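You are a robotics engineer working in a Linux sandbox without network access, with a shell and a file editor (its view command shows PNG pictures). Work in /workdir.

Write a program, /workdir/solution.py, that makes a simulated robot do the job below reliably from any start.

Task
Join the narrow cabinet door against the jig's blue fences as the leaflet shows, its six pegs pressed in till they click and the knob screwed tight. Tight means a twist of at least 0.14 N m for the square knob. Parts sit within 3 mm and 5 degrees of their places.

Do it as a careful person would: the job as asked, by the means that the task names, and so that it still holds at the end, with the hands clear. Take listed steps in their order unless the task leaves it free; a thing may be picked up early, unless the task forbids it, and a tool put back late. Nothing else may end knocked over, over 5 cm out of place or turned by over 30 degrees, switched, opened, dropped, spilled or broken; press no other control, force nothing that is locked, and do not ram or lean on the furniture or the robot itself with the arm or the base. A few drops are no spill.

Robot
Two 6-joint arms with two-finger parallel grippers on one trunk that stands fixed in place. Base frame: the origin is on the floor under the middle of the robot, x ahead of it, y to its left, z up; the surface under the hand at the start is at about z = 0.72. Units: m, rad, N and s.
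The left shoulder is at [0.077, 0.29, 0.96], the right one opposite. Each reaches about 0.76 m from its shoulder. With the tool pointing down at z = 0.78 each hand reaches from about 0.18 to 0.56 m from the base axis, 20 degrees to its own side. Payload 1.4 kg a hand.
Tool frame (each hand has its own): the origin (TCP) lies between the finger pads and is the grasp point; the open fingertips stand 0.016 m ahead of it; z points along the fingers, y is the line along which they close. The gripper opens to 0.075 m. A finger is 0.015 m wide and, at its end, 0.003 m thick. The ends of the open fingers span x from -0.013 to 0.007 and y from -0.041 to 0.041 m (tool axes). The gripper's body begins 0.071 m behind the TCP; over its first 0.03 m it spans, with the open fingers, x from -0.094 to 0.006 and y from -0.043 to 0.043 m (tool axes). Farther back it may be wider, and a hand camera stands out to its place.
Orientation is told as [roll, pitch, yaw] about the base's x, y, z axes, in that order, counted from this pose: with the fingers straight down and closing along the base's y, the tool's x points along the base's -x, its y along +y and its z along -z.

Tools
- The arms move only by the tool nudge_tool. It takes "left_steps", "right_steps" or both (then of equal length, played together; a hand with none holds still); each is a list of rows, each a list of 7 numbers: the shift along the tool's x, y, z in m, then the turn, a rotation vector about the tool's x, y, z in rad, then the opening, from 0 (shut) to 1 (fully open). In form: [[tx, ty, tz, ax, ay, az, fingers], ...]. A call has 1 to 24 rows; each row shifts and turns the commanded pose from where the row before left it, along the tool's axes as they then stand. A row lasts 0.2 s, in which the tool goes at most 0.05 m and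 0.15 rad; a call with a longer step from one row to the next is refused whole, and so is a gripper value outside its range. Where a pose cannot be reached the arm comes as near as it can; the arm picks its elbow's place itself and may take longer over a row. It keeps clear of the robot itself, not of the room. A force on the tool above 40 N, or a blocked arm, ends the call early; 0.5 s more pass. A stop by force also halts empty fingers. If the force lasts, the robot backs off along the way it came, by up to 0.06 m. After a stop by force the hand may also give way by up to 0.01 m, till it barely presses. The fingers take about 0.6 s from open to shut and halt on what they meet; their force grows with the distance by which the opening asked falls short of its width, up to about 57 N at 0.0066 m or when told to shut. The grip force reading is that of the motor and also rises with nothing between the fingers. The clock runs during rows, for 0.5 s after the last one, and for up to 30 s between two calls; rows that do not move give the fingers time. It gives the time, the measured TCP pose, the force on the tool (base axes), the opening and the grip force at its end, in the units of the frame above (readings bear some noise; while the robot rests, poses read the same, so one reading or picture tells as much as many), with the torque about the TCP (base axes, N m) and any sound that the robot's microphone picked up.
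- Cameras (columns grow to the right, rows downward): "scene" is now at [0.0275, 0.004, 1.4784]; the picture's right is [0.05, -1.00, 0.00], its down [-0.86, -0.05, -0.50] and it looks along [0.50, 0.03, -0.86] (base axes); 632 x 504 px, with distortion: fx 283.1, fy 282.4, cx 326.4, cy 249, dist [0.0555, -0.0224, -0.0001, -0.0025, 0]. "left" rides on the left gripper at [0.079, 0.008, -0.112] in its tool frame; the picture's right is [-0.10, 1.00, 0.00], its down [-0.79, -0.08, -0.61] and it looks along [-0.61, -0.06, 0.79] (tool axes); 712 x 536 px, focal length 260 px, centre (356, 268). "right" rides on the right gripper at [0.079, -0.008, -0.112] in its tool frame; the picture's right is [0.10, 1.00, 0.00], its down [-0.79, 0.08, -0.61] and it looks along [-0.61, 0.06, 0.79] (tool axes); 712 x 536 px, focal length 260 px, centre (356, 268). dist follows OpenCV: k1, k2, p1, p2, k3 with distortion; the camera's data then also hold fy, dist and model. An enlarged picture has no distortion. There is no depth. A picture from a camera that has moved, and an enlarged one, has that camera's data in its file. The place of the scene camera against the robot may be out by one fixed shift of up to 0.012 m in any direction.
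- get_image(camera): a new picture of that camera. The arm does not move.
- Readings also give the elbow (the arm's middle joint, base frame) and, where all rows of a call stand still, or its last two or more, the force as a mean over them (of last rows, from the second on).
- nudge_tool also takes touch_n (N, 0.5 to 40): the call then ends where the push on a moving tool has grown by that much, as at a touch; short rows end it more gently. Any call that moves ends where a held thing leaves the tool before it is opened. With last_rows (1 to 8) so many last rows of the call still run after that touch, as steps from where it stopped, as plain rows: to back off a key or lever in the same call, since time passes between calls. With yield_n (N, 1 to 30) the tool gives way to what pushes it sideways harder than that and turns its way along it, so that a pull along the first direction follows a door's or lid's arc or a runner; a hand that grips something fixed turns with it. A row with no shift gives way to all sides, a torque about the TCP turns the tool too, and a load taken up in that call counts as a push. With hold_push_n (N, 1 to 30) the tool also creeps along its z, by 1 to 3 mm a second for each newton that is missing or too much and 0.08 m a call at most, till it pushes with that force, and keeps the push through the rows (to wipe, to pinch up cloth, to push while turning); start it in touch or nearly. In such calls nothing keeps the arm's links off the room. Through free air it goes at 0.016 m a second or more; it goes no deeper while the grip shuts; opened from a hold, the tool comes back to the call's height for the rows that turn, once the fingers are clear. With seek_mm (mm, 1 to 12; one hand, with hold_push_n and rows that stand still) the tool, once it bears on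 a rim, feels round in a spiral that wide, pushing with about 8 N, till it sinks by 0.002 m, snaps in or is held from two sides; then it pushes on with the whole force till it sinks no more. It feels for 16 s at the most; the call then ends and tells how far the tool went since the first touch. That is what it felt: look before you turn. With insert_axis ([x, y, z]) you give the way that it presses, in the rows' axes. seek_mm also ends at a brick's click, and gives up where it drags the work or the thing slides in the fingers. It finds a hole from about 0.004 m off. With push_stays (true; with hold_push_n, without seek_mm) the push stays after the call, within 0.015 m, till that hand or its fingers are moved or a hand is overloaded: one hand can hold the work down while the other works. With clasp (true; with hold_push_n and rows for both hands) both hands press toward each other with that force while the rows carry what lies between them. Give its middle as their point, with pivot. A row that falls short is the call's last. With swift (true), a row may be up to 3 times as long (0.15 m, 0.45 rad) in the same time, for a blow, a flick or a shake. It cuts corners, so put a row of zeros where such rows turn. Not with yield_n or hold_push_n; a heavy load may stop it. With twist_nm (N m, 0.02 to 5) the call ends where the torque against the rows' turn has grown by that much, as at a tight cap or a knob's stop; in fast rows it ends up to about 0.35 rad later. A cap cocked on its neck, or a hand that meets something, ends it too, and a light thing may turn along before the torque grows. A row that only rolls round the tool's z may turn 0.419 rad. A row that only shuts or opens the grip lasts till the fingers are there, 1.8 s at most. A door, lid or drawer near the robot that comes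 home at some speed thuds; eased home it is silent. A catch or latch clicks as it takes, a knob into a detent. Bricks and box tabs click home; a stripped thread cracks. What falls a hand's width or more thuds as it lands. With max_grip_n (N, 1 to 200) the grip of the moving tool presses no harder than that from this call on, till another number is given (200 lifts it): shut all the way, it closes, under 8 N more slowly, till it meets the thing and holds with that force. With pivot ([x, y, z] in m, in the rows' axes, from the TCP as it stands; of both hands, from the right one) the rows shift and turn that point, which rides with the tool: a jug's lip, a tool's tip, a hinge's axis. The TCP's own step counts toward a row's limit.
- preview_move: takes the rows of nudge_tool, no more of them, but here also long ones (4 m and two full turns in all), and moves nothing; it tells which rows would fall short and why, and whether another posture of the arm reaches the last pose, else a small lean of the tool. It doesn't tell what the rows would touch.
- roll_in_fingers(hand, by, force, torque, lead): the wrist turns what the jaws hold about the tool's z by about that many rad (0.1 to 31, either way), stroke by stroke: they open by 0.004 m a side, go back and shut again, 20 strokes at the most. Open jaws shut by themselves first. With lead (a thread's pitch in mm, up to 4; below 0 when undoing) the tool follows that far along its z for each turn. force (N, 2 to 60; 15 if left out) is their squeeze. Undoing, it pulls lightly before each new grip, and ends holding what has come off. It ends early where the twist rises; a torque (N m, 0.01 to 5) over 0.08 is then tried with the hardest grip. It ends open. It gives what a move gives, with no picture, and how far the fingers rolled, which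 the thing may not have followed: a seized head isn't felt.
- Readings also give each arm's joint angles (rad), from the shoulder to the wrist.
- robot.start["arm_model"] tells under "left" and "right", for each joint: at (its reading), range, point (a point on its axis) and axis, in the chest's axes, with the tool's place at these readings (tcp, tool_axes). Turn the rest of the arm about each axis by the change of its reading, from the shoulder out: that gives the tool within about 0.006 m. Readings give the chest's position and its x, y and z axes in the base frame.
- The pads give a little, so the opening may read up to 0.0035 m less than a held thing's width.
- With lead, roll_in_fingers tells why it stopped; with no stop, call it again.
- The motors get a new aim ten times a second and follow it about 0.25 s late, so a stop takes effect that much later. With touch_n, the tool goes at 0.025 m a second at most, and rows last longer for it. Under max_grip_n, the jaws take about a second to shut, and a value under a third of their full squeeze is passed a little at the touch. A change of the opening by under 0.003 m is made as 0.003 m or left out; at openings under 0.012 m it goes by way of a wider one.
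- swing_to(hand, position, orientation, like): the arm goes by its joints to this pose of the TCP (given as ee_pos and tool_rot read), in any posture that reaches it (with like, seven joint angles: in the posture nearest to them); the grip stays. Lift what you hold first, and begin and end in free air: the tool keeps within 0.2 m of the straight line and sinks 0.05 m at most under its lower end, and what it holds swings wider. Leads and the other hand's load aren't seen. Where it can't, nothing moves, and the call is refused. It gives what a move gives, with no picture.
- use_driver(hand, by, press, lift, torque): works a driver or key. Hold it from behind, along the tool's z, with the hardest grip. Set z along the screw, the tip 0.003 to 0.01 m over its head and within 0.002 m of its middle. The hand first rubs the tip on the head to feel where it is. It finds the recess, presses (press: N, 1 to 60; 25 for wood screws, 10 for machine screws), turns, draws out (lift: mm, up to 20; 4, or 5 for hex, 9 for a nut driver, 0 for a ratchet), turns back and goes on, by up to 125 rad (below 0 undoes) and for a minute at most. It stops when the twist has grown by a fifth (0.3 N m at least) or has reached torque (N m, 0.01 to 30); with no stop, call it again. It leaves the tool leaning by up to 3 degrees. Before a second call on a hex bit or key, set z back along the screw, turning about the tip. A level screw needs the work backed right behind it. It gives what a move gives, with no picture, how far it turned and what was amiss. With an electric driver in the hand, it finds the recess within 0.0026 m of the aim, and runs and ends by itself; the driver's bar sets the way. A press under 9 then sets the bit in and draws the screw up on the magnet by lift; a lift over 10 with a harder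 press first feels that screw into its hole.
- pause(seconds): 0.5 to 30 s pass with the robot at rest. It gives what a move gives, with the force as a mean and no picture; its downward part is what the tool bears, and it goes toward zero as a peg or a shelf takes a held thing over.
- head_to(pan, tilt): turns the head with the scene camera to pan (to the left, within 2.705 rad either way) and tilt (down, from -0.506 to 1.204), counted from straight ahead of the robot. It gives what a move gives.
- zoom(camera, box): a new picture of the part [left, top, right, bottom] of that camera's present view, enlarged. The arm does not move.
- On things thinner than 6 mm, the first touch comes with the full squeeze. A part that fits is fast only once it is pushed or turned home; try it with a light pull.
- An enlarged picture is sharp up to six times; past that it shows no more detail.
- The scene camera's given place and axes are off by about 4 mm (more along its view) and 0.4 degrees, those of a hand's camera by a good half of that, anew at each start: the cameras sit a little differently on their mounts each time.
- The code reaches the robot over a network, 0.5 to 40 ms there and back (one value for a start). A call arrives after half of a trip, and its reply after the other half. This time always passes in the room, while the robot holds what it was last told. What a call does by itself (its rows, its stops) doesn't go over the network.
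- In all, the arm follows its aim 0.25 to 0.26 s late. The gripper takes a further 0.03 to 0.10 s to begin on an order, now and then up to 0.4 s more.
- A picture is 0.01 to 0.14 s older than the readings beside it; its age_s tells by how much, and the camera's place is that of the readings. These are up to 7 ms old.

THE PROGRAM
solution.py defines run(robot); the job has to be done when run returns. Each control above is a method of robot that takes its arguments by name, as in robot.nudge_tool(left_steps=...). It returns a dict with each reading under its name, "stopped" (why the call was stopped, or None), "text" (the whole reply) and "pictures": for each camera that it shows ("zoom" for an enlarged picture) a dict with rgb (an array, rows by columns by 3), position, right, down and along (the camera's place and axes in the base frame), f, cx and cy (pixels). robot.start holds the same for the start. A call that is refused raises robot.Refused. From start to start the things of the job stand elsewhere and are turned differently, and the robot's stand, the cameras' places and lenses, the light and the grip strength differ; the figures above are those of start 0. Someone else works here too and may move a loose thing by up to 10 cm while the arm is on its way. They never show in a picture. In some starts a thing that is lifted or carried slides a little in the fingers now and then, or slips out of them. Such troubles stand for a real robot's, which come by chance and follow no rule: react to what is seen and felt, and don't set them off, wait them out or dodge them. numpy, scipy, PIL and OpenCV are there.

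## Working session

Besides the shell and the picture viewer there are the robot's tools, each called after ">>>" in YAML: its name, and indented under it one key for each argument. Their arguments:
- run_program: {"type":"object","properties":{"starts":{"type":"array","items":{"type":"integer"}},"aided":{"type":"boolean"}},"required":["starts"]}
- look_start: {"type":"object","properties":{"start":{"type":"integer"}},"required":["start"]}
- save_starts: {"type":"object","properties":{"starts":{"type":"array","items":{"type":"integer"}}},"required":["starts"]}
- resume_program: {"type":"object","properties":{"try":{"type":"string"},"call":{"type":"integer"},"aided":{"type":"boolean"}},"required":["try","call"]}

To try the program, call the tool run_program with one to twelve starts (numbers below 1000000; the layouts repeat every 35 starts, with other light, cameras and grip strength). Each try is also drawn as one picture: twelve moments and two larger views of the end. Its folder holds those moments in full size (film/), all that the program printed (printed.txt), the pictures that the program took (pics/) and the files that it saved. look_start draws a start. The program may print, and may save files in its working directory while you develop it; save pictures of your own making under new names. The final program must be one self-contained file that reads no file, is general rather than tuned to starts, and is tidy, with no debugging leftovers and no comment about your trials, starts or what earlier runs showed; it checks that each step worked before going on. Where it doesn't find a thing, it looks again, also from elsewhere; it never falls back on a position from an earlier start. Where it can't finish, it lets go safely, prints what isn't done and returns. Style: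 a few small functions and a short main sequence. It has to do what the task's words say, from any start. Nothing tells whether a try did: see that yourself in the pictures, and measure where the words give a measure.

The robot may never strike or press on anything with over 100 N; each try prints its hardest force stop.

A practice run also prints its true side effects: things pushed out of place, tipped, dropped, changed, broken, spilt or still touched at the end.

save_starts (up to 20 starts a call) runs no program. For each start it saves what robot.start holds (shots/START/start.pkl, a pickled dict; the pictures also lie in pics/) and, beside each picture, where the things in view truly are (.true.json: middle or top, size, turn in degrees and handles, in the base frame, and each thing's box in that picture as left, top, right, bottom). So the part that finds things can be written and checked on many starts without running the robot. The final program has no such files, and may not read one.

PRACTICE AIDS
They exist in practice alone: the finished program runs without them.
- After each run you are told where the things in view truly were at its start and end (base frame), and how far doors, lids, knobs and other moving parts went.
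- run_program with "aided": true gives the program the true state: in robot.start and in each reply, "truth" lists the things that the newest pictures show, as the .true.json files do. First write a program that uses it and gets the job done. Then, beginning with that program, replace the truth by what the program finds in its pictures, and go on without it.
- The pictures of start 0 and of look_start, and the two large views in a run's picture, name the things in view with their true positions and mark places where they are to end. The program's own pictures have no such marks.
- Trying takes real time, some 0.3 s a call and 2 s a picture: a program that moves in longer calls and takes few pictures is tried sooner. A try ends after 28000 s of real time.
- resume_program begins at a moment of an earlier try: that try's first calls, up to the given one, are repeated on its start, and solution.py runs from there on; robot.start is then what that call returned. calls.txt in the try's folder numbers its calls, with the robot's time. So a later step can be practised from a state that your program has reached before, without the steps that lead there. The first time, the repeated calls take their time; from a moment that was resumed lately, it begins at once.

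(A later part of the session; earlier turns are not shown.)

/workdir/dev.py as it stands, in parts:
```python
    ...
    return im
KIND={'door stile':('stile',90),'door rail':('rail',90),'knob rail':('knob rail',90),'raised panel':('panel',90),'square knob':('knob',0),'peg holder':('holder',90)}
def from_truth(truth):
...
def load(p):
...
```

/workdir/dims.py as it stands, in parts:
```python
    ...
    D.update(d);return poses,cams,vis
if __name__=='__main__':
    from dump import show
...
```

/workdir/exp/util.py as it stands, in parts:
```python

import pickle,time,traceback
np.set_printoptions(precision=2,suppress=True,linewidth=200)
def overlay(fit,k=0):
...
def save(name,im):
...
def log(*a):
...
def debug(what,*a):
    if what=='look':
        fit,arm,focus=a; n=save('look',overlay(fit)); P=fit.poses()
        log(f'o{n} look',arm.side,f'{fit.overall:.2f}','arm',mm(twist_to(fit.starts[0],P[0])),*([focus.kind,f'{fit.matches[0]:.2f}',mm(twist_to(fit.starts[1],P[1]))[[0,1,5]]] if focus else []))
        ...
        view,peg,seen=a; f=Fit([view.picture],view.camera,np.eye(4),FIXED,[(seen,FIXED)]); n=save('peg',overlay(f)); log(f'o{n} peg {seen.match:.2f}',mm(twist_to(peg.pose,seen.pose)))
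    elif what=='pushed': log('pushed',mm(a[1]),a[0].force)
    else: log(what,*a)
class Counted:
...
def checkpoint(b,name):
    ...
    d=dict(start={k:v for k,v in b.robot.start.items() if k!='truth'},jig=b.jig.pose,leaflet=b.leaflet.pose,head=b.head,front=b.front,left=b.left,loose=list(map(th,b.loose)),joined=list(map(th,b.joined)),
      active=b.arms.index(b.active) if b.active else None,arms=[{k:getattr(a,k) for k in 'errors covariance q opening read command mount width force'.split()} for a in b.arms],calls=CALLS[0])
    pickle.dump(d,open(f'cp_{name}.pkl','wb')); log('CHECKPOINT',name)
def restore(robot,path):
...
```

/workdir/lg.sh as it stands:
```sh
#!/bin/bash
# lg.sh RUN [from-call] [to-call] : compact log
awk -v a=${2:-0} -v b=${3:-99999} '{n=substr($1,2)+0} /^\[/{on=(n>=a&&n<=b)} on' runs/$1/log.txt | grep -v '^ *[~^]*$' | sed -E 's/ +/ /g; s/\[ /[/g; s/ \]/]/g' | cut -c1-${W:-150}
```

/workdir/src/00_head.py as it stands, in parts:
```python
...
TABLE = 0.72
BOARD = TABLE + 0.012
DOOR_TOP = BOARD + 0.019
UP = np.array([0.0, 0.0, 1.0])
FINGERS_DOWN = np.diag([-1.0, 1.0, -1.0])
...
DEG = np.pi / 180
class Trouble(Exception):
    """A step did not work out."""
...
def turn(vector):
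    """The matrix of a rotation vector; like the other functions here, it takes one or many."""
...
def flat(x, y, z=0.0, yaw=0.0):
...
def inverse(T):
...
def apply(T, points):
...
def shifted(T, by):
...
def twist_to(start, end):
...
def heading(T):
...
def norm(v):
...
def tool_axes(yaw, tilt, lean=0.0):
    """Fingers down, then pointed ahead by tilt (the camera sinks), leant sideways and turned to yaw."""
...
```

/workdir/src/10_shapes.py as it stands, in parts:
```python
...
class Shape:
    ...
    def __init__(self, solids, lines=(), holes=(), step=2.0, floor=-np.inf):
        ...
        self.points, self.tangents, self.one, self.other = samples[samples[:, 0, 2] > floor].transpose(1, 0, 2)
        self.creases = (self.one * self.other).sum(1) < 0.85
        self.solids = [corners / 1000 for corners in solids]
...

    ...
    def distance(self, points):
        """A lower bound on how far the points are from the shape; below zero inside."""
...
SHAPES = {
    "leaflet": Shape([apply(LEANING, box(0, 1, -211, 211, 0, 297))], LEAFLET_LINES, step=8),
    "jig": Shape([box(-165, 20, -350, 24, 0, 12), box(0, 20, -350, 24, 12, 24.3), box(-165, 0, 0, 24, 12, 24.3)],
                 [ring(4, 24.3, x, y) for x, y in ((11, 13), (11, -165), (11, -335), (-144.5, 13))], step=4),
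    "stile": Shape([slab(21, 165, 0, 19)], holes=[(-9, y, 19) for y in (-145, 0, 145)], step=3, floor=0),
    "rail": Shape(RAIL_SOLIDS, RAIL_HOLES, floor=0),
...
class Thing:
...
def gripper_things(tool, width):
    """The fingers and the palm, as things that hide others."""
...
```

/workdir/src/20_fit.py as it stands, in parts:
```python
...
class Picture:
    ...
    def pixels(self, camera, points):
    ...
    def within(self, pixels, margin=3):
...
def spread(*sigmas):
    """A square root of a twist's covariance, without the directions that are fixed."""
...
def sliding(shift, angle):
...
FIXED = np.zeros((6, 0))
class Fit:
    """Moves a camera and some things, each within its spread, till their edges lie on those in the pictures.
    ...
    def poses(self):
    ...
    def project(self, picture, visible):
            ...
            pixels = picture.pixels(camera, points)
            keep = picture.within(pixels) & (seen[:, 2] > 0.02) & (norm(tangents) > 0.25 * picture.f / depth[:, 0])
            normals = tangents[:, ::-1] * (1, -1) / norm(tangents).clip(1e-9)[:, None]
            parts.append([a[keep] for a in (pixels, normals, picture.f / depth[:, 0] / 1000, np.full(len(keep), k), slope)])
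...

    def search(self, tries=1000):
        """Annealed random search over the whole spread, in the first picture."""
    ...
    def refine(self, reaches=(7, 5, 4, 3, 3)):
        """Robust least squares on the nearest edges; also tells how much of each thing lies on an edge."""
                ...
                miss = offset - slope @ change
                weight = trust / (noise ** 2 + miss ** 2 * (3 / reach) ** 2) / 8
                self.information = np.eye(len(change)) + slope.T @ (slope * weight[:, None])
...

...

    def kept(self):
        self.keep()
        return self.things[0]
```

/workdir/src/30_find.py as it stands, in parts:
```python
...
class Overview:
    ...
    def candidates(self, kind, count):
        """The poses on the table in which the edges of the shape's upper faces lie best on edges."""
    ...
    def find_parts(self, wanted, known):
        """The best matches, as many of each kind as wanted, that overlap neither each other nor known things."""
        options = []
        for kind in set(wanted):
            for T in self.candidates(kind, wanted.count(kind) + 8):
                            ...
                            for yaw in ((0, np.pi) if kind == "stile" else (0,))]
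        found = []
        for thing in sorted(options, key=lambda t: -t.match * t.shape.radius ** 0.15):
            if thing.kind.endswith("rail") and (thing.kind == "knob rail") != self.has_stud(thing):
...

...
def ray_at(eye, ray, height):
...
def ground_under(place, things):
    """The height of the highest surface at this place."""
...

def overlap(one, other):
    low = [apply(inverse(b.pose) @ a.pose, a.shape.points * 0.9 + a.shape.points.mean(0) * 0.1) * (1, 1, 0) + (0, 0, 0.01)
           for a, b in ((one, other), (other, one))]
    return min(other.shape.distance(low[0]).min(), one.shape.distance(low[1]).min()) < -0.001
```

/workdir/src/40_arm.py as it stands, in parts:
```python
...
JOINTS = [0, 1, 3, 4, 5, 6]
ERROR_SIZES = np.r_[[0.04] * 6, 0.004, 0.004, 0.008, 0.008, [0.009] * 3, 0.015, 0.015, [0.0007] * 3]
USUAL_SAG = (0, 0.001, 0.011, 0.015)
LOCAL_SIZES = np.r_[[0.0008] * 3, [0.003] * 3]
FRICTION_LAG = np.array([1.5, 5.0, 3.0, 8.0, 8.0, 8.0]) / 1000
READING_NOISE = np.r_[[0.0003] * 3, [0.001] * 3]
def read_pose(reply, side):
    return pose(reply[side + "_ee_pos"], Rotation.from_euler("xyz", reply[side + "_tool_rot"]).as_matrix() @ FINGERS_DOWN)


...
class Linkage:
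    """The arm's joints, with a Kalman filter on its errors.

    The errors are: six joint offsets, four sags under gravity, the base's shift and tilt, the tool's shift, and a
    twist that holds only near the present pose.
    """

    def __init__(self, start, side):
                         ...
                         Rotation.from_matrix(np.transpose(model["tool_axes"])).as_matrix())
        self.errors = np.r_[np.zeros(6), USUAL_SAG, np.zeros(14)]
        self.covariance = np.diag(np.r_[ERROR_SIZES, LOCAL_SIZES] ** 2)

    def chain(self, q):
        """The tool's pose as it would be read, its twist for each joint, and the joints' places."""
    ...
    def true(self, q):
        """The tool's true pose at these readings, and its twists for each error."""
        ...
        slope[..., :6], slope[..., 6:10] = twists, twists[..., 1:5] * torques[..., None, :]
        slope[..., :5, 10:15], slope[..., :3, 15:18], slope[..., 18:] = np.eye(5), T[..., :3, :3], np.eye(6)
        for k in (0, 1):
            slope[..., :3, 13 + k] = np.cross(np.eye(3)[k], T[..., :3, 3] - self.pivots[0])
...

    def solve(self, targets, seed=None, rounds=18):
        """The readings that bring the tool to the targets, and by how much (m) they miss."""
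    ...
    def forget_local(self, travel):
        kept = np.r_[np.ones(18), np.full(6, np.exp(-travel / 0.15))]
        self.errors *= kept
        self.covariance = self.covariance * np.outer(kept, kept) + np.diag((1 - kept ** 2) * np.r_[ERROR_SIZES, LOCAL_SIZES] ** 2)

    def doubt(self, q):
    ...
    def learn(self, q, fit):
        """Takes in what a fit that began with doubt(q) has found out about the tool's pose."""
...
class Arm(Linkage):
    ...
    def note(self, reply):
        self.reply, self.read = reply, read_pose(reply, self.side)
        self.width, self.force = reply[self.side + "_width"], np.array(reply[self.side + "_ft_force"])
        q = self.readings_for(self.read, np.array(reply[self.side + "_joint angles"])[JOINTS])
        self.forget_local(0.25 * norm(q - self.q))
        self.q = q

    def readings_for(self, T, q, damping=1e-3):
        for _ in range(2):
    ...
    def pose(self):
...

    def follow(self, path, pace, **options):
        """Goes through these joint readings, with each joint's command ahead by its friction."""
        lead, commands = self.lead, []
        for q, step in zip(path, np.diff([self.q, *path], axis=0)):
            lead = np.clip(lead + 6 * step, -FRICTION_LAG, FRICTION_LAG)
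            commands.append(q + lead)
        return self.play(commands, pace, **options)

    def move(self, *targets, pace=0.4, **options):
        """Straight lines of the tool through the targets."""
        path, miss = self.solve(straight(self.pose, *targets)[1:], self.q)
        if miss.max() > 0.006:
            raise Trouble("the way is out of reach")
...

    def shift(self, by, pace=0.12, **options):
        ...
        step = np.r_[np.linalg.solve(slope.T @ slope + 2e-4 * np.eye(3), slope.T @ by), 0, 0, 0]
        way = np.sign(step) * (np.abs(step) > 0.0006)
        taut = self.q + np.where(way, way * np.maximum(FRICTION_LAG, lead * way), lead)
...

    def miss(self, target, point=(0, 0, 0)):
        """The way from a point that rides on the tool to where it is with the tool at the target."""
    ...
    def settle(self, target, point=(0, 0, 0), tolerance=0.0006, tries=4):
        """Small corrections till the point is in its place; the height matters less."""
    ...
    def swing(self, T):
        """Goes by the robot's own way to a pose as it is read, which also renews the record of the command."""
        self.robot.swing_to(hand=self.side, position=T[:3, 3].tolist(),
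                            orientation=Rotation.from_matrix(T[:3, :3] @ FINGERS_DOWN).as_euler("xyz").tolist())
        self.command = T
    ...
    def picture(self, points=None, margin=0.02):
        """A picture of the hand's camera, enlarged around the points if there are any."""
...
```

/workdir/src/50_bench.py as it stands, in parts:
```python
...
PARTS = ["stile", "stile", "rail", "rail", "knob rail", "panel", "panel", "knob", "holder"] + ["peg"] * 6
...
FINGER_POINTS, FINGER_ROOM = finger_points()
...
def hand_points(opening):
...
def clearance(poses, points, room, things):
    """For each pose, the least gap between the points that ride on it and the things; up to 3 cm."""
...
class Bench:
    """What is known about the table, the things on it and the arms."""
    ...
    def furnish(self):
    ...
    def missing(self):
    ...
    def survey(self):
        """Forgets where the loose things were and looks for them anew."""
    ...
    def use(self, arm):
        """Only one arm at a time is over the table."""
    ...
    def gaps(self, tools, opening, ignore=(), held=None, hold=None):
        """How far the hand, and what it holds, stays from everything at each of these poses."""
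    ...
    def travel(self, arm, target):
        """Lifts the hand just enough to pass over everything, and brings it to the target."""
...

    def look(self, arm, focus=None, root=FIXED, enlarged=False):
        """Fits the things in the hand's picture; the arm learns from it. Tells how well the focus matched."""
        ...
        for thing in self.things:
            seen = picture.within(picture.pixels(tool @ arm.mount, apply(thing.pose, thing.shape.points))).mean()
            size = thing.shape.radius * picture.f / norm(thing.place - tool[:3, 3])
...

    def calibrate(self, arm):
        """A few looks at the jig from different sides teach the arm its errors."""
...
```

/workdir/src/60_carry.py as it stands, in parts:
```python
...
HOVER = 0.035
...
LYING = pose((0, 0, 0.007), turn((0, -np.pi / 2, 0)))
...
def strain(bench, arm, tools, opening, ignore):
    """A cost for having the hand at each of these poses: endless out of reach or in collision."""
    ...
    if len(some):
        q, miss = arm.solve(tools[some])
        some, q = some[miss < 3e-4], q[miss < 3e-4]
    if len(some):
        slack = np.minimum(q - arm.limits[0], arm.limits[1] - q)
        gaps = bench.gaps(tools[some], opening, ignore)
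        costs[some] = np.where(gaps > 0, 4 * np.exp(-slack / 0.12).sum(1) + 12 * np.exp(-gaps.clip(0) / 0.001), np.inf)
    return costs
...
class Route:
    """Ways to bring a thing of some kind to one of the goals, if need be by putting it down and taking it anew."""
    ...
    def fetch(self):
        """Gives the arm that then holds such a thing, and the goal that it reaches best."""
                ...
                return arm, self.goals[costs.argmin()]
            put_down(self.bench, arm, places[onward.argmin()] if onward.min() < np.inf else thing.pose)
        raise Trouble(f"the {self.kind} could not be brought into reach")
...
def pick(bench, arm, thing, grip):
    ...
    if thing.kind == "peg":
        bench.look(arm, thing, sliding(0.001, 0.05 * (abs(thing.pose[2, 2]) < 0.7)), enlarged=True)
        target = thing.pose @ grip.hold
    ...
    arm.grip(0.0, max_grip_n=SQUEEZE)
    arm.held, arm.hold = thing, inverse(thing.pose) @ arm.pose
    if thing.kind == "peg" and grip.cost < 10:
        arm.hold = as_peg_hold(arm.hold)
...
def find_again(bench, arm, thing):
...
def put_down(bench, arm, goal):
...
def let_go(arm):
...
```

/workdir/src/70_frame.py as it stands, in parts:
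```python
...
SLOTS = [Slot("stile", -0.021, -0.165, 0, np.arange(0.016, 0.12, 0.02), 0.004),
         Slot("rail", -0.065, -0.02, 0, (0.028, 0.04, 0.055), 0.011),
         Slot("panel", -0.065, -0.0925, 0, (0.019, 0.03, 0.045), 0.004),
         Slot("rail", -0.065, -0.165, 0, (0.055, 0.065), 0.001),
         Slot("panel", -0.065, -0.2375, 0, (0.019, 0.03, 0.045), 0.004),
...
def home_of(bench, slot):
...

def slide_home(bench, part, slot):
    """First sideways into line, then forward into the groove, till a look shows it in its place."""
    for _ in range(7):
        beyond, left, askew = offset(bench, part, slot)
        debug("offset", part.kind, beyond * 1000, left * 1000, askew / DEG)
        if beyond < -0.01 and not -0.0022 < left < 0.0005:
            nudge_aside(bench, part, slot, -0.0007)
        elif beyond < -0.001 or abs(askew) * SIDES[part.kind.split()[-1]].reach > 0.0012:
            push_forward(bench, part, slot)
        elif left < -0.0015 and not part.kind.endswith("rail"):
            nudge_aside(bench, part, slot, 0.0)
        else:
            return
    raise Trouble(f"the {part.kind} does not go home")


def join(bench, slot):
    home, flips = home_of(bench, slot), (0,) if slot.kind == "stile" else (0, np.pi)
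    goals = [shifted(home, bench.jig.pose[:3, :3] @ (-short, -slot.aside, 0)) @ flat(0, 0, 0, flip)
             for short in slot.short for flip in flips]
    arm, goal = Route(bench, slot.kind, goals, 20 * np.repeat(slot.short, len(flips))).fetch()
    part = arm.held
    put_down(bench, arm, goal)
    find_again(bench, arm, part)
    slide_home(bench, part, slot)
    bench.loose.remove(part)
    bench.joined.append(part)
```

```bash
cd /workdir && ./lg.sh 012_start0 100 | grep -v -e File -e '^ ' | head -30; ./lg.sh 012_start3 156 201 | grep -v -e look -e '^ '| head -20; python mont.py /tmp/m.png 2 1.0 runs/012_start0/o012_look.jpg runs/012_start0/o019_look.jpg runs/012_start0/o021_look.jpg runs/012_start0/o018_look.jpg
```

```text
[104] o22 look left 0.87 arm [0.5 -0.9 1.2 -0.1 -0.1 -0.2] stile 0.98 [-2. -1.7 0.6]
[110] pushed [-0.1 -0. -1. 0.2 0.2 0.2] [-4. -0.9 2.5]
[112] o23 look left 0.86 arm [0.4 0.7 -1.1 0.1 0.1 0.1] stile 0.97 [-0.4 -0.7 -0.1]
[112] offset stile -0.461 -2.832 -0.013
[117] o24 look right 0.72 arm [0.5 0.8 1.1 -0.1 -0. -0.1] stile 0.97 [1.9 1.6 -0.4]
[122] o25 look right 0.71 arm [-0.4 0.5 -0.2 0. -0. 0.] stile 0.99 [-1.1 -0. 0.1]
[122] nudge stile right 1.207 2.407
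[126] o26 look right 0.74 arm [-0.4 0. -1.3 -0.1 0.1 -0.] stile 0.96 [1.4 -0.9 -0.2]
[126] offset stile 1.740 -0.880 -0.559
[131] o27 look left 0.87 arm [0.5 -0.5 1.2 -0.1 -0. -0.1] stile 0.98 [-2. -1.4 0.6]
[137] pushed [0.3 0.3 -1.3 0.2 0.7 0.2] [-5.1 0. 4.1]
[139] o28 look left 0.86 arm [-0.1 0.7 -1.1 0.1 0.1 0.1] stile 0.97 [-0.8 -0.7 -0.1]
[139] offset stile -0.835 -2.978 -0.069
[144] o29 look right 0.73 arm [0.1 1.2 0.8 -0.1 0. -0.1] stile 0.97 [1.8 1.6 -0.3]
[148] o30 look right 0.74 arm [-0.4 -0.3 -0. -0. -0. 0.1] stile 0.99 [-0.5 0.8 0.1]
[148] nudge stile right 0.589 4.254
[152] o31 look right 0.73 arm [-0.5 -0.2 -1.6 -0.1 0.1 0.] stile 0.97 [0.5 -0.5 -0.]
[152] Traceback (most recent call last):
<run_path>.Trouble: the stile does not go home
[162] pushed [1.7 -1.6 1.2 -0.1 -0.3 0.5] [-3. -0.4 4.1]
[164] offset rail -1.060 -1.358 -0.421
[171] pushed [0.7 -0.8 0.2 0.3 0.3 0.3] [-5. 0.3 5.1]
[173] offset rail -1.147 -1.376 -0.450
[180] pushed [1. -0.6 0.7 0.1 0. 0.6] [-3.4 0.8 5.1]
[182] offset rail -1.176 -1.354 -0.288
[190] pushed [0.4 -0.5 -0.4 0.1 0.5 0.2] [-7.2 2.1 9.]
[192] offset rail -1.153 -1.358 -0.442
[199] pushed [0.7 0.4 0.3 -0. 0. 0.4] [-4.6 0.2 6.4]
[201] Traceback (most recent call last):
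<run_path>.Trouble: the rail does not go home
```

View /tmp/m.png

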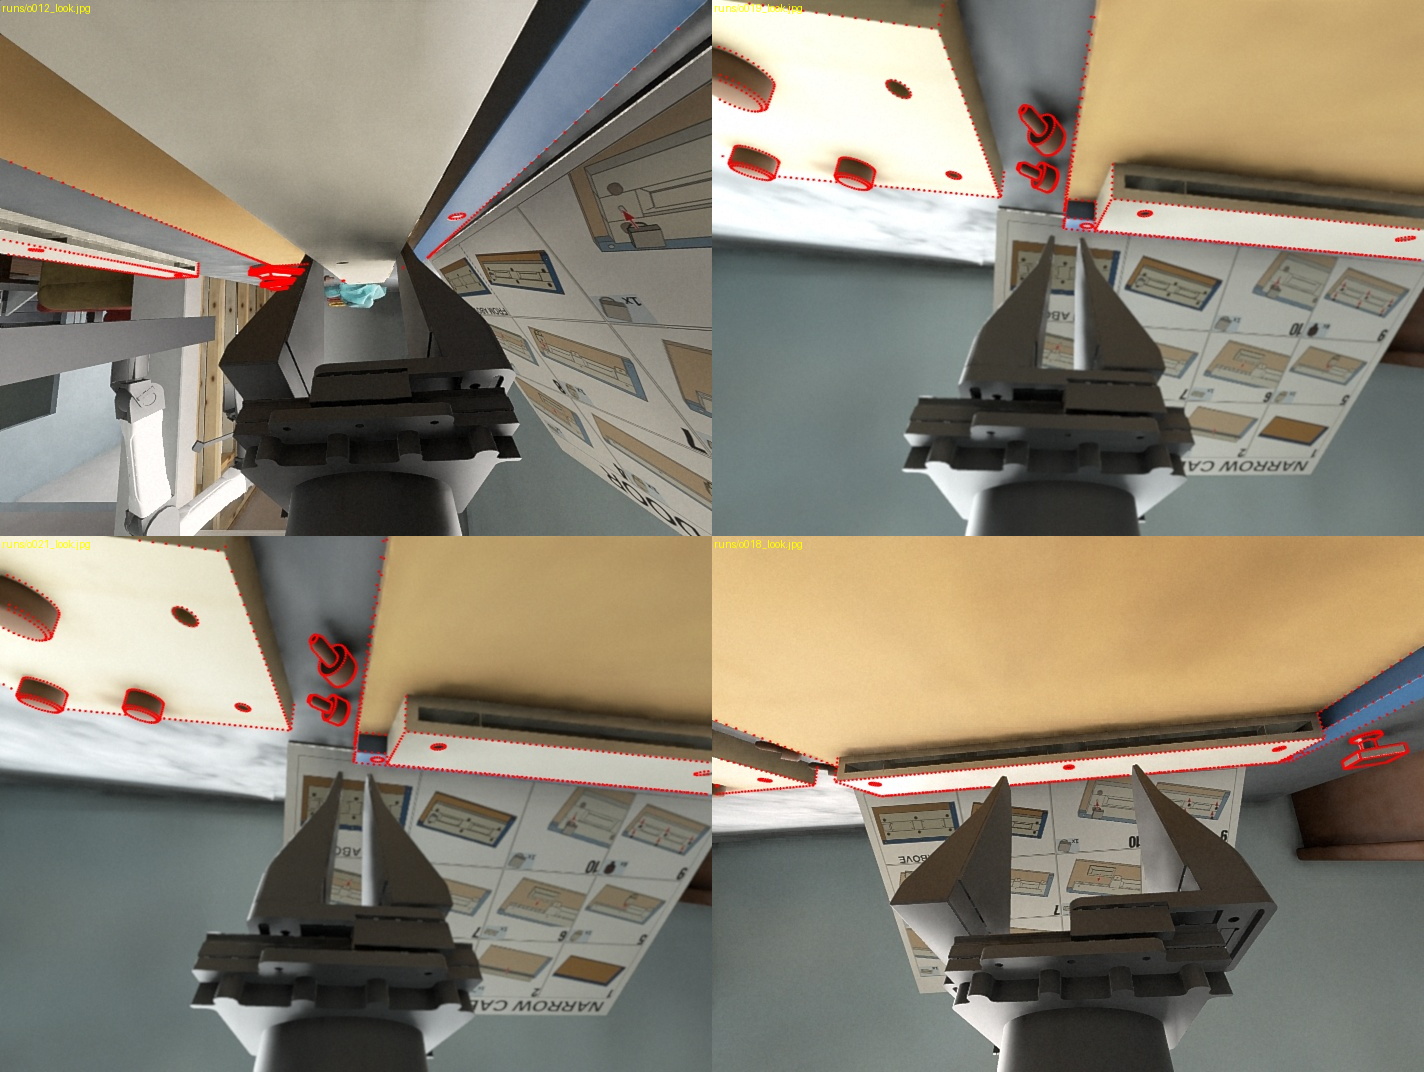

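```bash
cd /workdir && cat > t_fine4.py <<'E'
from dev import *
np.set_printoptions(precision=2)
for s in (0,3):
    class R: start=pickle.load(open(f'shots/{s}/start.pkl','rb'))
    arm=Arm(R,'right')
    d=np.load(f'runs/011_start{s}/out.npy'); c,q,seen=d[:,:6],d[:,6:12],d[:,12:18]
    Q,J,_=arm.chain(q); S=arm.chain(seen)[0]; y=twist_to(Q,S); w=np.r_[[1000]*3,[200]*3]
    good=np.abs(y-np.median(y,0))[:,3:].max(1)<0.004; print('good',good.sum(),'raw',(y[good]*w).std(0))
    def play(x,b):
        s=np.zeros(6); out=[s]
        for dx in np.diff(x,axis=0): s=np.clip(s+dx/b,-1,1); out.append(s)
        return np.array(out)
    for name,f in [('lead',(c-q)/FRICTION_LAG)]+[(f'cmd{k}',play(c,FRICTION_LAG*k)) for k in (.5,1,2)]+[(f'read{k}',play(q,k/1000)) for k in (1,2,3)]:
        A=np.concatenate([J*f[:,None,:],np.tile(np.eye(6),(len(q),1,1))],2)*w[:,None]
        p=np.linalg.lstsq(A[good].reshape(-1,12),(y*w)[good].ravel(),rcond=None)[0]
        print(name,p[:6]*1000,(y*w-A@p)[good].std(0))
E
python t_fine4.py
```

```text
good 62 raw [0.81 0.93 0.8  0.27 0.27 0.33]
lead [-0.35 -1.33 -0.36 -0.45  2.23 -0.2 ] [0.61 0.85 0.23 0.33 0.27 0.33]
cmd0.5 [-1.81 -0.98 -0.25 -0.07 -0.81 -0.56] [0.53 0.53 0.53 0.19 0.22 0.28]
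cmd1 [-1.88 -1.3  -0.09 -0.44 -0.75 -0.53] [0.44 0.5  0.4  0.16 0.21 0.29]
cmd2 [-2.14 -1.54 -0.48  0.06 -1.27 -0.44] [0.33 0.44 0.26 0.15 0.19 0.3 ]
read1 [-1.89 -1.29 -0.3  -0.03 -0.58 -0.57] [0.49 0.53 0.42 0.19 0.23 0.29]
read2 [-2.22 -1.56 -0.35 -0.17 -1.43 -0.56] [0.39 0.43 0.26 0.12 0.2  0.27]
read3 [-2.46 -1.51 -0.43 -0.32 -1.77 -0.49] [0.34 0.39 0.32 0.12 0.19 0.24]
good 67 raw [0.71 0.75 0.62 0.25 0.28 0.38]
lead [-0.27 -1.26 -0.21 -0.44  1.02 -0.1 ] [0.58 0.74 0.24 0.22 0.23 0.36]
cmd0.5 [-1.66 -1.07 -0.18 -0.34 -0.49 -0.64] [0.43 0.51 0.32 0.15 0.19 0.34]
cmd1 [-1.72 -1.35 -0.12 -0.31 -0.47 -0.57] [0.39 0.5  0.21 0.15 0.19 0.33]
cmd2 [-1.98 -1.19 -0.65  0.57 -1.04 -0.42] [0.37 0.45 0.31 0.17 0.22 0.32]
read1 [-1.89 -1.23 -0.26 -0.23 -0.49 -0.64] [0.38 0.48 0.26 0.16 0.19 0.32]
read2 [-2.37 -1.27 -0.28 -0.17 -1.27 -0.73] [0.3  0.34 0.28 0.15 0.21 0.28]
read3 [-2.53 -1.05 -0.46 -0.03 -1.65 -0.61] [0.31 0.31 0.34 0.17 0.23 0.27]
```

```bash
cd /workdir
python - <<'E'
s=open('src/40_arm.py').read()
s=s.replace('''ERROR_SIZES = np.r_[[0.04] * 6, 0.004, 0.004, 0.008, 0.008, [0.009] * 3, 0.015, 0.015, [0.0007] * 3]
USUAL_SAG = (0, 0.001, 0.011, 0.015)
LOCAL_SIZES = np.r_[[0.0008] * 3, [0.003] * 3]
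''','''USUAL_ERRORS = np.r_[[0] * 6, 0, 1, 11, 15, [0] * 8, 2.2, 1.3, 0.4, 0.2, 1.2, 0.6, [0] * 6] / 1000
ERROR_SIZES = np.r_[[40] * 6, 4, 4, 8, 8, 9, 9, 9, 15, 15, 1, 1, 1, [0.6] * 6, 1, 1, 1, 3, 3, 3] / 1000
PLAY = 0.0023
''')
s=s.replace('''    The errors are: six joint offsets, four sags under gravity, the base's shift and tilt, the tool's shift, and a
    twist that holds only near the present pose.''','''    The errors are: six joint offsets, four sags under gravity, the base's shift and tilt, the tool's shift, six
    backlashes, and a twist that holds only near the present pose.  `taut` tells which way each backlash is taken up.''')
s=s.replace('''        self.errors = np.r_[np.zeros(6), USUAL_SAG, np.zeros(14)]
        self.covariance = np.diag(np.r_[ERROR_SIZES, LOCAL_SIZES] ** 2)
''','''        self.errors, self.covariance, self.taut = USUAL_ERRORS, np.diag(ERROR_SIZES ** 2), np.zeros(6)
''')
s=s.replace('''slope[..., :3, 15:18], slope[..., 18:] = np.eye(5), T[..., :3, :3], np.eye(6)
''','''slope[..., :3, 15:18] = np.eye(5), T[..., :3, :3]
        slope[..., 18:24], slope[..., 24:] = -twists * self.taut, np.eye(6)
''')
s=s.replace('''np.r_[np.ones(18), np.full(6, np.exp(-travel / 0.15))]
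        self.errors *= kept''','''np.r_[np.ones(24), np.full(6, np.exp(-travel / 0.15))]
        self.errors = self.errors * kept''').replace("np.r_[ERROR_SIZES, LOCAL_SIZES] ** 2)","ERROR_SIZES ** 2)")
s=s.replace('''        self.q = q

    def readings_for''','''        self.q, self.taut = q, (self.taut + (q - self.q) / PLAY).clip(-1, 1)

    def readings_for''')
old=s[s.index("    def follow("):s.index("    def move(")]
new='''    def follow(self, path, pace, **options):
        """Goes through these joint readings, with each joint's command ahead by its friction and backlash."""
        lead, taut, commands = self.lead, self.taut, []
        for q, step in zip(path, np.diff([self.q, *path], axis=0)):
            lead, taut = (lead + 6 * step).clip(-FRICTION_LAG, FRICTION_LAG), (taut + step / PLAY).clip(-1, 1)
            commands.append(q + lead + (taut - self.taut) * self.errors[18:24])
        arrived = self.play(commands, pace, **options)
        if arrived:
            self.taut = taut
        return arrived

'''
s=s.replace(old,new)
old=s[s.index("        way = np.sign(step) * (np.abs"):s.index("    def miss(")]
new='''        way = np.sign(step) * (np.abs(step) > 0.0005)
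        start = self.q + np.where(way, way * np.maximum(FRICTION_LAG, lead * way) + (way - self.taut) * self.errors[18:24], lead)
        before = self.pose
        arrived = self.play([start, start + step], pace, **options)
        debug("shift", self, by, before, step)
        return arrived

'''
s=s.replace(old,new)
s=s.replace('''orientation=Rotation.from_matrix(T[:3, :3] @ FINGERS_DOWN).as_euler("xyz").tolist())''','''orientation=Rotation.from_matrix(T[:3, :3] @ FINGERS_DOWN).as_euler("xyz").tolist())''')
open('src/40_arm.py','w').write(s)

s=open('src/10_shapes.py').read()
s=s.replace('''        self.creases = (self''','''        self.gaps = step / 1000 / (np.arange(len(self.points)) * 0.618034 % 1 + 0.001)
        self.creases = (self''')
open('src/10_shapes.py','w').write(s)
s=open('src/20_fit.py').read()
s=s.replace('''            keep = picture.within(pixels) & (seen[:, 2] > 0.02) & (norm(tangents) > 0.25 * picture.f / depth[:, 0])
''','''            keep = picture.within(pixels) & (seen[:, 2] > 0.02) & (norm(tangents) * thing.shape.gaps[chosen] > 3)
''').replace("(3 / reach) ** 2) / 8","(3 / reach) ** 2) / 6").replace("\n\n\n    def kept","\n\n    def kept")
open('src/20_fit.py','w').write(s)

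s=open('src/50_bench.py').read()
old=s[s.index("    def look(self"):s.index("    def calibrate(")]
new='''    def look(self, arm, focus=None, root=FIXED, close=None):
        """Fits the things in the hand's picture, and in one enlarged around the close points; the arm learns from it.

        Tells how well the focus matched.
        """
        self.picture = arm.picture()
        pictures = [self.picture] + ([] if close is None else [arm.picture(close, 0.012)])
        tool, loose = arm.pose, [(focus, root)] if focus else []
        for thing in self.things:
            seen = self.picture.within(self.picture.pixels(tool @ arm.mount, apply(thing.pose, thing.shape.points))).mean()
            size = thing.shape.radius * self.picture.f / norm(thing.place - tool[:3, 3])
            if thing is not focus and seen > 0.05 and size > 20:
                loose.append((thing, FIXED))
        cover = [self.leaflet, *gripper_things(tool, arm.width)]
        if arm.held:
            arm.held.pose = tool @ inverse(arm.hold)
            cover.append(arm.held)
        rough = Fit(pictures, tool, arm.mount, arm.doubt(arm.q), loose, cover).search()
        loose = [(thing, root if thing in (focus, self.jig) else self.looseness(thing)) for thing, root in loose]
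        fit = Fit(pictures, tool, arm.mount, arm.doubt(arm.q), loose, cover)
        fit.guess[:len(rough.guess)] = rough.guess
        fit.refine()
        debug("look", fit, arm, focus)
        if fit.overall < 0.45:
            return 0.0
        arm.learn(arm.q, fit)
        if focus and fit.matches[0] > 0.45:
            focus.pose = fit.poses()[1]
        return fit.matches[0] if focus else fit.overall

    def looseness(self, thing):
        shift = 0.0005 if thing in self.joined else 0.001
        return sliding(shift, min(0.03, 0.6 * shift / thing.shape.radius))

'''
s=s.replace(old,new)
open('src/50_bench.py','w').write(s)

s=open('src/60_carry.py').read()
s=s.replace("enlarged=True)","apply(thing.pose, thing.shape.points))")
s=s.replace("    arm.held, arm.hold = thing, inverse(thing.pose) @ arm.pose\n","    arm.held, arm.hold, arm.origin = thing, inverse(thing.pose) @ arm.pose, thing.pose\n")
s=s.replace("if onward.min() < np.inf else thing.pose)","if onward.min() < np.inf else arm.origin)")
s=s.replace('''        q, miss = arm.solve(tools[some])
        some, q = some[miss < 3e-4], q[miss < 3e-4]
''','''        q, miss = arm.solve(tools[some])
        some, q = some[miss < 3e-4], q[miss < 3e-4]
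    if len(some):
        miss = arm.solve(shifted(tools[some], (HOVER + 0.01) * UP), q, 6)[1]
        some, q = some[miss < 3e-4], q[miss < 3e-4]
''')
open('src/60_carry.py','w').write(s)

s=open('src/70_frame.py').read()
old=s[s.index("def slide_home("):]
new='''def slide_home(bench, part, slot):
    """First sideways into line, then forward into the groove, till a look shows it in its place."""
    pushed = False
    for _ in range(7):
        beyond, left, askew = offset(bench, part, slot)
        debug("offset", part.kind, beyond * 1000, left * 1000, askew / DEG)
        lowest = -0.0022 if slot.kind.endswith("rail") or slot.yaw else -0.008
        if beyond < -0.01 and not lowest < left < 0.0005:
            nudge_aside(bench, part, slot, -0.0007)
        elif not pushed or beyond < -0.002 or abs(askew) * SIDES[part.kind.split()[-1]].reach > 0.002:
            push_forward(bench, part, slot)
            pushed = True
        elif left < {"panel": -0.0008, "stile": -0.0015}.get(part.kind, -0.003):
            nudge_aside(bench, part, slot, 0.0012)
        else:
            return
    raise Trouble(f"the {part.kind} does not go home")


def lined_up(bench, slot):
    """The part that already lies on the board in front of this slot, if any."""
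    for part in bench.loose:
        beyond, left, askew = offset(bench, part, slot)
        facing = slot.kind != "stile" or np.cos(heading(part.pose) - heading(home_of(bench, slot))) > 0
        if part.kind == slot.kind and facing and part.place[2] > TABLE + 0.006 and abs(askew) < 0.1:
            if -slot.short[-1] - 0.01 < beyond < 0.003 and -0.015 < left < 0.004:
                return part
    return None


def join(bench, slot):
    home, part = home_of(bench, slot), lined_up(bench, slot)
    if part is None:
        flips = (0,) if slot.kind == "stile" else (0, np.pi)
        goals = [shifted(home, bench.jig.pose[:3, :3] @ (-short, -slot.aside, 0)) @ flat(0, 0, 0, flip)
                 for short in slot.short for flip in flips]
        arm, goal = Route(bench, slot.kind, goals, 20 * np.repeat(slot.short, len(flips))).fetch()
        part = arm.held
        put_down(bench, arm, goal)
        find_again(bench, arm, part)
    slide_home(bench, part, slot)
    part.pose = home
    bench.loose.remove(part)
    bench.joined.append(part)
'''
s=s.replace(old,new)
open('src/70_frame.py','w').write(s)

s=open('src/30_find.py').read()
old=s[s.index("        options = []\n        for kind in set(wanted)"):s.index("        found = []\n        for thing in sorted(options")]
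new='''        options, eye = [], self.camera[:3, 3]
        for kind in set(wanted):
            root = sliding(0.002, 0.002 / SHAPES[kind].radius)
            for T in self.candidates(kind, wanted.count(kind) + len(known) + 7):
                ray = T[:3, 3] + 0.016 * UP - eye
                ground = ground_under(ray_at(eye, ray, BOARD + 0.016), known)
                T = pose(ray_at(eye, ray, ground + 0.016) - 0.016 * UP, T[:3, :3])
                options += [self.fit(kind, T @ flat(0, 0, 0, yaw), root).refine().kept()
                            for yaw in ((0, np.pi) if kind == "stile" else (0,))]
'''
s=s.replace(old,new)
old=s[s.index("def overlap("):]
new='''def overlap(one, other):
    inner = [apply(inverse(b.pose) @ a.pose, a.shape.skin * 0.85 + a.shape.skin.mean(0) * 0.15) for a, b in ((one, other), (other, one))]
    return min(other.shape.distance(inner[0]).min(), one.shape.distance(inner[1]).min()) < -0.001
'''
s=s.replace(old,new)
open('src/30_find.py','w').write(s)
s=open('exp/util.py').read()
s=s.replace("    elif what=='pushed'","""    elif what=='shift':
        arm,by,before,step=a; log('  shift',(by*1000).round(1),'err',((arm.pose-before)[:3,3]*1000-by*1000).round(1),'dq',(step[:3]*1000).round(0),'q3 %.2f'%arm.q[2],arm.force)
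    elif what=='pushed'""").replace("mount width force'","mount width force taut'")
s=s.replace("n=save('look',overlay(fit))","n=save('look',np.hstack([overlay(fit,k) for k in range(len(fit.pictures))]))")
open('exp/util.py','w').write(s)
E
cat > src/80_pegs.py <<'E'

# ---------------------------------------------------------------- the pegs

HOLES = [(x, y) for y in (-0.31, -0.165, -0.02) for x in (-0.03, -0.1)]
PEG_TIP = np.array([0, 0, -0.017])


def stile_at(bench, hole):
    """The stile with this hole, and the hole's mouth on it."""
    place = apply(bench.jig.pose, (*hole, DOOR_TOP - TABLE))
    return min(((part, mouth) for part in bench.joined for mouth in part.shape.holes),
               key=lambda pair: norm(apply(pair[0].pose, pair[1]) - place))


def line_up(bench, arm, goal, part, spot, tip):
    """Brings the held thing's tip to just above a spot of the part, by looks from close by."""
    for _ in range(5):
        target = pose(apply(part.pose, spot) + 0.003 * UP - tip, goal[:3, :3]) @ arm.hold
        point = apply(inverse(arm.hold), tip)
        arm.settle(target, point, 0.0004, 3)
        close = apply(part.pose, spot) + np.outer((0, 0.015), UP)
        if not bench.look(arm, part, sliding(0.0007, 0.002), close):
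            raise Trouble(f"the {part.kind} is not where it was")
        miss = apply(part.pose, spot) - apply(arm.pose, point)
        debug("line", miss * 1000)
        if norm(miss[:2]) < 0.0006:
            break
    return point


def insert_peg(bench, arm, goal, stile, mouth):
    """Sets the held peg into the hole, deep enough to stand, and lets go."""
    peg = arm.held
    bench.travel(arm, shifted(goal @ arm.hold, 0.025 * UP))
    bench.look(arm)
    for _ in range(4):
        check_hold(arm)
        arm.move(shifted(goal @ arm.hold, 0.011 * UP), pace=0.3, touch_n=12)
        tip = line_up(bench, arm, goal, stile, mouth, PEG_TIP)
        arm.shift(apply(stile.pose, mouth) - 0.008 * UP - apply(arm.pose, tip), pace=0.06, touch_n=10)
        check_hold(arm)
        bench.look(arm)
        at = apply(arm.pose @ inverse(arm.hold), PEG_TIP) - apply(stile.pose, mouth)
        debug("tip", at * 1000, (arm.pose @ inverse(arm.hold))[:3, 2], arm.force)
        if at[2] < -0.004 and norm(at[:2]) < 0.004:
            peg.pose = pose(apply(stile.pose, mouth) + (0.017 + at[2]) * UP)
            let_go(arm)
            return
        arm.shift((0.005 - at[2]) * UP)
    raise Trouble("the peg does not enter its hole")


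def pressing_poses(point):
    """Poses of the shut hand with the fingers' lowest edge at the point, and a cost for each."""
    fingers, options = hand_points(0.0)[0][:2 * len(FINGER_POINTS)], []
    for yaw, tilt in itertools.product(np.arange(-90, 91, 15) * DEG, np.arange(0, 46, 7.5) * DEG):
        spots = fingers @ tool_axes(yaw, tilt).T
        edge = spots[spots[:, 2] < spots[:, 2].min() + 0.0003].mean(0)
        options.append((pose(point - edge, tool_axes(yaw, tilt)), 2 * tilt))
    return map(np.array, zip(*options))


def press_peg(bench, peg, stile, mouth):
    """Presses on the standing peg's head till it sits on the stile."""
    for force in (28, 34, 38):
        tools, costs = pressing_poses(apply(stile.pose, mouth) + 0.01 * UP)
        costs = np.array([strain(bench, arm, tools, 0.0, [peg]) + costs + 2 * (arm is not bench.active) for arm in bench.arms])
        side, best = np.unravel_index(costs.argmin(), costs.shape)
        arm, seated = bench.arms[side], tools[best]
        arm.opening = 0.0
        bench.travel(arm, shifted(seated, 0.022 * UP))
        proud = peg_height(bench, arm, peg, stile, mouth)
        arm.settle(shifted(seated, (proud + 0.004) * UP))
        arm.shift(arm.miss(seated) - 0.014 * UP, pace=0.04, touch_n=force)
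        debug("pressed", arm.side, arm.miss(seated) * 1000, arm.force, arm.reply.keys())
        arm.move(shifted(arm.pose, 0.022 * UP))
        if peg_height(bench, arm, peg, stile, mouth) < 0.0008:
            return
    raise Trouble("the peg does not go home")


def peg_height(bench, arm, peg, stile, mouth):
    """How far the head of the peg in this hole stands off the stile."""
    peg.pose = pose((*apply(stile.pose, mouth)[:2], peg.place[2]))
    root = spread(0.0007, 0.0007, 0.004, 0.02, 0.02, 0)
    if bench.look(arm, peg, root, apply(peg.pose, peg.shape.points)) < 0.45:
        raise Trouble("the peg is not in its hole")
    debug("proud", (peg.place[2] - 0.005 - DOOR_TOP) * 1000)
    return peg.place[2] - 0.005 - DOOR_TOP


def set_peg(bench, hole):
    stile, mouth = stile_at(bench, hole)
    place = apply(stile.pose, mouth)
    peg = next((peg for peg in bench.loose if norm(peg.place - place - 0.008 * UP) < 0.008 and peg.pose[2, 2] > 0.9), None)
    if peg is None:
        goals = [flat(*place + 0.01 * UP, yaw) for yaw in np.arange(24) * 15 * DEG]
        arm, goal = Route(bench, "peg", goals).fetch()
        peg = arm.held
        insert_peg(bench, arm, goal, stile, mouth)
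    press_peg(bench, peg, stile, mouth)
    bench.loose.remove(peg)
    bench.joined.append(peg)
E
cat > src/89_work.py <<'E'

# ---------------------------------------------------------------- the job

def empty_hands(bench):
    """Puts back what a hand still holds, and frees the fingers."""
    for arm in bench.arms:
        if arm.held and arm.width < 0.003:
            arm.held = None
        if arm.held:
            put_down(bench, arm, arm.origin)


def attempt(bench, step, *arguments):
    """Does a step; after a mishap it looks at the table anew and tries again."""
    for tries_left in range(4, -1, -1):
        try:
            return step(bench, *arguments)
        except (Trouble, bench.robot.Refused):
            debug("trouble")
            if not tries_left:
                raise
        empty_hands(bench)
        bench.survey()
E
sed -i "s/    elif what=='pushed'/    elif what=='trouble': log('TROUBLE',' < '.join(f.name for f in traceback.extract_tb(sys.exc_info()[2])[::-1]),repr(sys.exc_info()[1]))\n    elif what=='pushed'/; s/^import pickle,time,traceback/import pickle,time,traceback,sys/" exp/util.py
cat > exp/e2.py <<'E'
def run(robot):
    t0=time.time()
    try:
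        b=Bench(Counted(robot)); log('missing',b.missing(),'front',b.front,'left',b.left,'jig',b.jig.place)
        for arm in b.arms: b.calibrate(arm)
        for slot in SLOTS:
            attempt(b,join,slot); log('JOINED',slot.kind,time.time()-t0)
        checkpoint(b,'frame'); b.use(None)
        print('done')
    except Exception as e:
        log(traceback.format_exc()); print('FAILED',repr(e))
E
cat > sim.py <<'E'
"""offline planning harness: perfect arms, no pictures"""
from dev import *
import traceback
VERB='-v' in sys.argv
class Refused(Exception): pass
class Fake:
    Refused=Refused
    def __init__(s,start):
        s.start=start; s.L={h:Linkage(start,h) for h in ('left','right')}; s.calls=0
        for l in s.L.values(): l.errors=l.errors*0
        s.cmd={h:read_pose(start,h) for h in s.L}; s.q={h:l.zero for h,l in s.L.items()}; s.w={h:.075 for h in s.L}; s.rows=0
    def reply(s):
        r={'stopped':None,'text':''}
        for h,l in s.L.items():
            T=l.chain(s.q[h])[0]; r[h+'_ee_pos']=T[:3,3]; r[h+'_tool_rot']=Rotation.from_matrix(T[:3,:3]@FINGERS_DOWN).as_euler('xyz'); r[h+'_width']=s.w[h]; r[h+'_ft_force']=[0,0,0]; r[h+'_joint angles']=np.insert(s.q[h],2,0); r[h+'_moment']=[0,0,0]
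        return r
    def nudge_tool(s,**k):
        s.calls+=1
        for h in s.L:
            for row in k.get(h+'_steps',[]):
                assert norm(row[:3])<=.05 and norm(row[3:6])<=.15 and 0<=row[6]<=1,row
                s.cmd[h]=s.cmd[h]@pose(row[:3],turn(row[3:6])); s.w[h]=max(row[6]*.075,.014); s.rows+=1
            if h+'_steps' in k: s.q[h]=s.L[h].solve(s.cmd[h],s.q[h],40)[0]
        return s.reply()
    def swing_to(s,hand,position,orientation,**k):
        s.calls+=1; s.cmd[hand]=pose(position,Rotation.from_euler('xyz',orientation).as_matrix()@FINGERS_DOWN); s.q[hand]=s.L[hand].solve(s.cmd[hand])[0]
FRICTION_LAG=FRICTION_LAG*0; USUAL_ERRORS=USUAL_ERRORS*0
Bench.look=lambda *a,**k:1.0
Bench.survey=lambda s:s.use(None)
Arm.find_mount=lambda s:True
check_hold=lambda arm:None
find_peg_again=lambda *a:None
HEIGHTS=itertools.cycle((0.004,0.0))
def peg_height(bench,arm,peg,stile,mouth):
    h=next(HEIGHTS); peg.pose=pose(apply(stile.pose,mouth)+(0.005+h)*UP); return h
NOTE=[]
def debug(what,*a):
    if what=='grasp': NOTE.append(f"{a[0].side[0].upper()}{round(np.arcsin(-a[2][2,0])/DEG)}")
    if what=='trouble': NOTE.append('TROUBLE('+'<'.join(f.name for f in traceback.extract_tb(sys.exc_info()[2])[:0:-1])+': '+str(sys.exc_info()[1])+')')
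    if what=='plan' and VERB: print('   ',*a)
def make(n):
    start=pickle.load(open(f'shots/{n}/start.pkl','rb')); r=Fake(start)
    L=pickle.load(open('layouts.pkl','rb'))[n]
    b=Bench.__new__(Bench); b.robot=r; b.arms=[Arm(r,'left'),Arm(r,'right')]; b.joined=[]; b.active=None
    for a in b.arms: a.swing(a.parking)
    b.jig=Thing('jig',L['jig']); b.leaflet=Thing('leaflet',L['leaflet']); b.loose=[Thing(*t) for t in L['loose']]
    b.front=b.jig.place[0]-.23; b.left=b.jig.place[1]+.23; b.furnish(); return b
def trial(n,parts):
    b=make(n); t0=time.time(); NOTE.clear()
    try:
        if 'f' in parts:
            for a in b.arms: b.calibrate(a)
        for slot in SLOTS:
            if 'f' in parts: NOTE.append('|'); attempt(b,join,slot)
            else:
                p=next(t for t in b.loose if t.kind==slot.kind); b.loose.remove(p); b.joined.append(p); p.pose=home_of(b,slot)
        for hole in HOLES if 'p' in parts else ():
            if any(t.kind=='peg' for t in b.loose): NOTE.append('|'); attempt(b,set_peg,hole)
        if 'k' in parts: NOTE.append('|'); attempt(b,fit_knob)
        res='ok'
    except Trouble as e: res='FAIL'
    seen=[]
    for x in NOTE:
        if not (x.startswith('TROUBLE') and x in seen): seen.append(x)
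    print(n,res,b.robot.calls,f'{time.time()-t0:.0f}s',' '.join(seen),flush=True)
if __name__=='__main__':
    for n in eval(sys.argv[2]): trial(n,sys.argv[1])
E
ls shots/0 shots/0/pics; python - <<'E'
import json
d=json.load(open('/workdir/shots/11/pics/000_scene.true.json'))
d=d if isinstance(d,list) else d.get('things',d)
for t in d:
    if 'peg' in t['name'] or 'leaf' in t['name']: print({k:v for k,v in t.items() if k!='box'})
E
```

```text
shots/0:
pics
start.pkl

shots/0/pics:
000_left.json
000_left.png
000_left.true.json
000_right.json
000_right.png
000_right.true.json
000_scene.json
000_scene.png
000_scene.true.json
{'name': 'walnut peg', 'centre': [0.299, -0.11, 0.731], 'size': [0.014, 0.014, 0.022], 'yaw': 168.0, 'tilt': 180, 'foot_top_z': [0.72, 0.742]}
{'name': 'walnut peg', 'centre': [0.357, -0.233, 0.727], 'size': [0.014, 0.014, 0.022], 'yaw': 94.0, 'tilt': 90, 'foot_top_z': [0.72, 0.734]}
{'name': 'walnut peg', 'centre': [0.253, -0.172, 0.727], 'size': [0.014, 0.014, 0.022], 'yaw': 48.0, 'tilt': 90, 'foot_top_z': [0.72, 0.734]}
{'name': 'walnut peg', 'centre': [0.476, -0.14, 0.727], 'size': [0.014, 0.014, 0.022], 'yaw': -27.0, 'tilt': 90, 'foot_top_z': [0.72, 0.734]}
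{'name': 'walnut peg', 'centre': [0.465, -0.239, 0.737], 'size': [0.014, 0.014, 0.022], 'yaw': -89.0, 'tilt': 0, 'foot_top_z': [0.726, 0.748]}
{'name': 'walnut peg', 'centre': [0.465, -0.285, 0.737], 'size': [0.014, 0.014, 0.022], 'yaw': -89.0, 'tilt': 0, 'foot_top_z': [0.726, 0.748]}
{'name': 'peg holder', 'centre': [0.44, -0.24, 0.729], 'size': [0.132, 0.09, 0.018], 'yaw': -89.0, 'tilt': 0, 'foot_top_z': [0.72, 0.738]}
{'name': 'leaflet', 'centre': [0.648, 0.063, 0.853], 'size': [0.42, 0.193, 0.265], 'yaw': -102.0, 'tilt': 0, 'foot_top_z': [0.72, 0.985]}
```

```bash
cd /workdir && cat > mk_layouts.py <<'E'
from dev import *
rng=np.random.default_rng(0); out={}
for n in range(35):
    seen=[]
    fs=glob.glob(f'shots/{n}/pics/*.true.json'); lists=[json.load(open(f)) for f in fs]
    lists=[d if isinstance(d,list) else d.get('things',d) for d in lists]
    if n<12: lists.append(pickle.load(open(f'runs/004_start{n}/out.pkl','rb')).get('truth',[]))
    for d in lists:
        for t in d:
            if 'centre' in t and not any(t['name']==s['name'] and norm(np.subtract(t['centre'],s['centre']))<.004 for s in seen): seen.append(t)
    things=from_truth(seen)
    for t in things: t.pose[2,3]=TABLE
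    st=[t for t in things if t.kind=='stile']; first=max(st,key=lambda t:t.place[0])
    jig=flat(round((first.place[0]+.21)/.05-.5)*.05+.025,round((first.place[1]+.165)/.05-.5)*.05+.025,TABLE)
    for t in seen:
        if t['name']=='walnut peg':
            c=np.array(t['centre'])
            T=pose(c+.006*UP) if t['tilt']<45 else pose(c-.006*UP,FINGERS_DOWN) if t['tilt']>135 else flat(*c[:2],TABLE,t['yaw']*DEG+np.pi*rng.integers(2))@LYING@pose((0,0,.006))
            things.append(Thing('peg',T))
    lf=[t for t in seen if t['name']=='leaflet']
    leaf=flat(*lf[0]['centre'][:2],TABLE,(lf[0]['yaw']+90)*DEG)@flat(-.095,0) if lf else jig@flat(.1,-.16)
    miss=list((Counter(PARTS)-Counter(t.kind for t in things)).elements())
    for k in miss:
        for _ in range(999):
            side=1 if k in('rail','knob rail','knob') else -1
            T=flat(jig[0,3]+rng.uniform(-.25,0),jig[1,3]-.165+side*rng.uniform(.23,.36),TABLE,rng.uniform(0,7))@(LYING if k=='peg' else np.eye(4))
            if clearance(T[None],SHAPES[k].skin,0,things+[Thing('jig',jig)])[0]>.015: things.append(Thing(k,T)); break
    print(n,jig[:2,3],(first.place-jig[:3,3])[:2].round(3),miss,end=' ; ')
    out[n]=dict(jig=jig,leaflet=leaf,loose=[(t.kind,t.pose) for t in things])
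pickle.dump(out,open('layouts.pkl','wb'))
E
python mk_layouts.py
```

```text
Traceback (most recent call last):
  File "/workdir/mk_layouts.py", line 7, in <module>
    if n<12: lists.append(pickle.load(open(f'runs/004_start{n}/out.pkl','rb')).get('truth',[]))
                          ^^^^^^^^^^^^^^^^^^^^^^^^^^^^^^^^^^^^^^^^^^^^^^^^^^^^^^^^
AttributeError: 'list' object has no attribute 'get'
```

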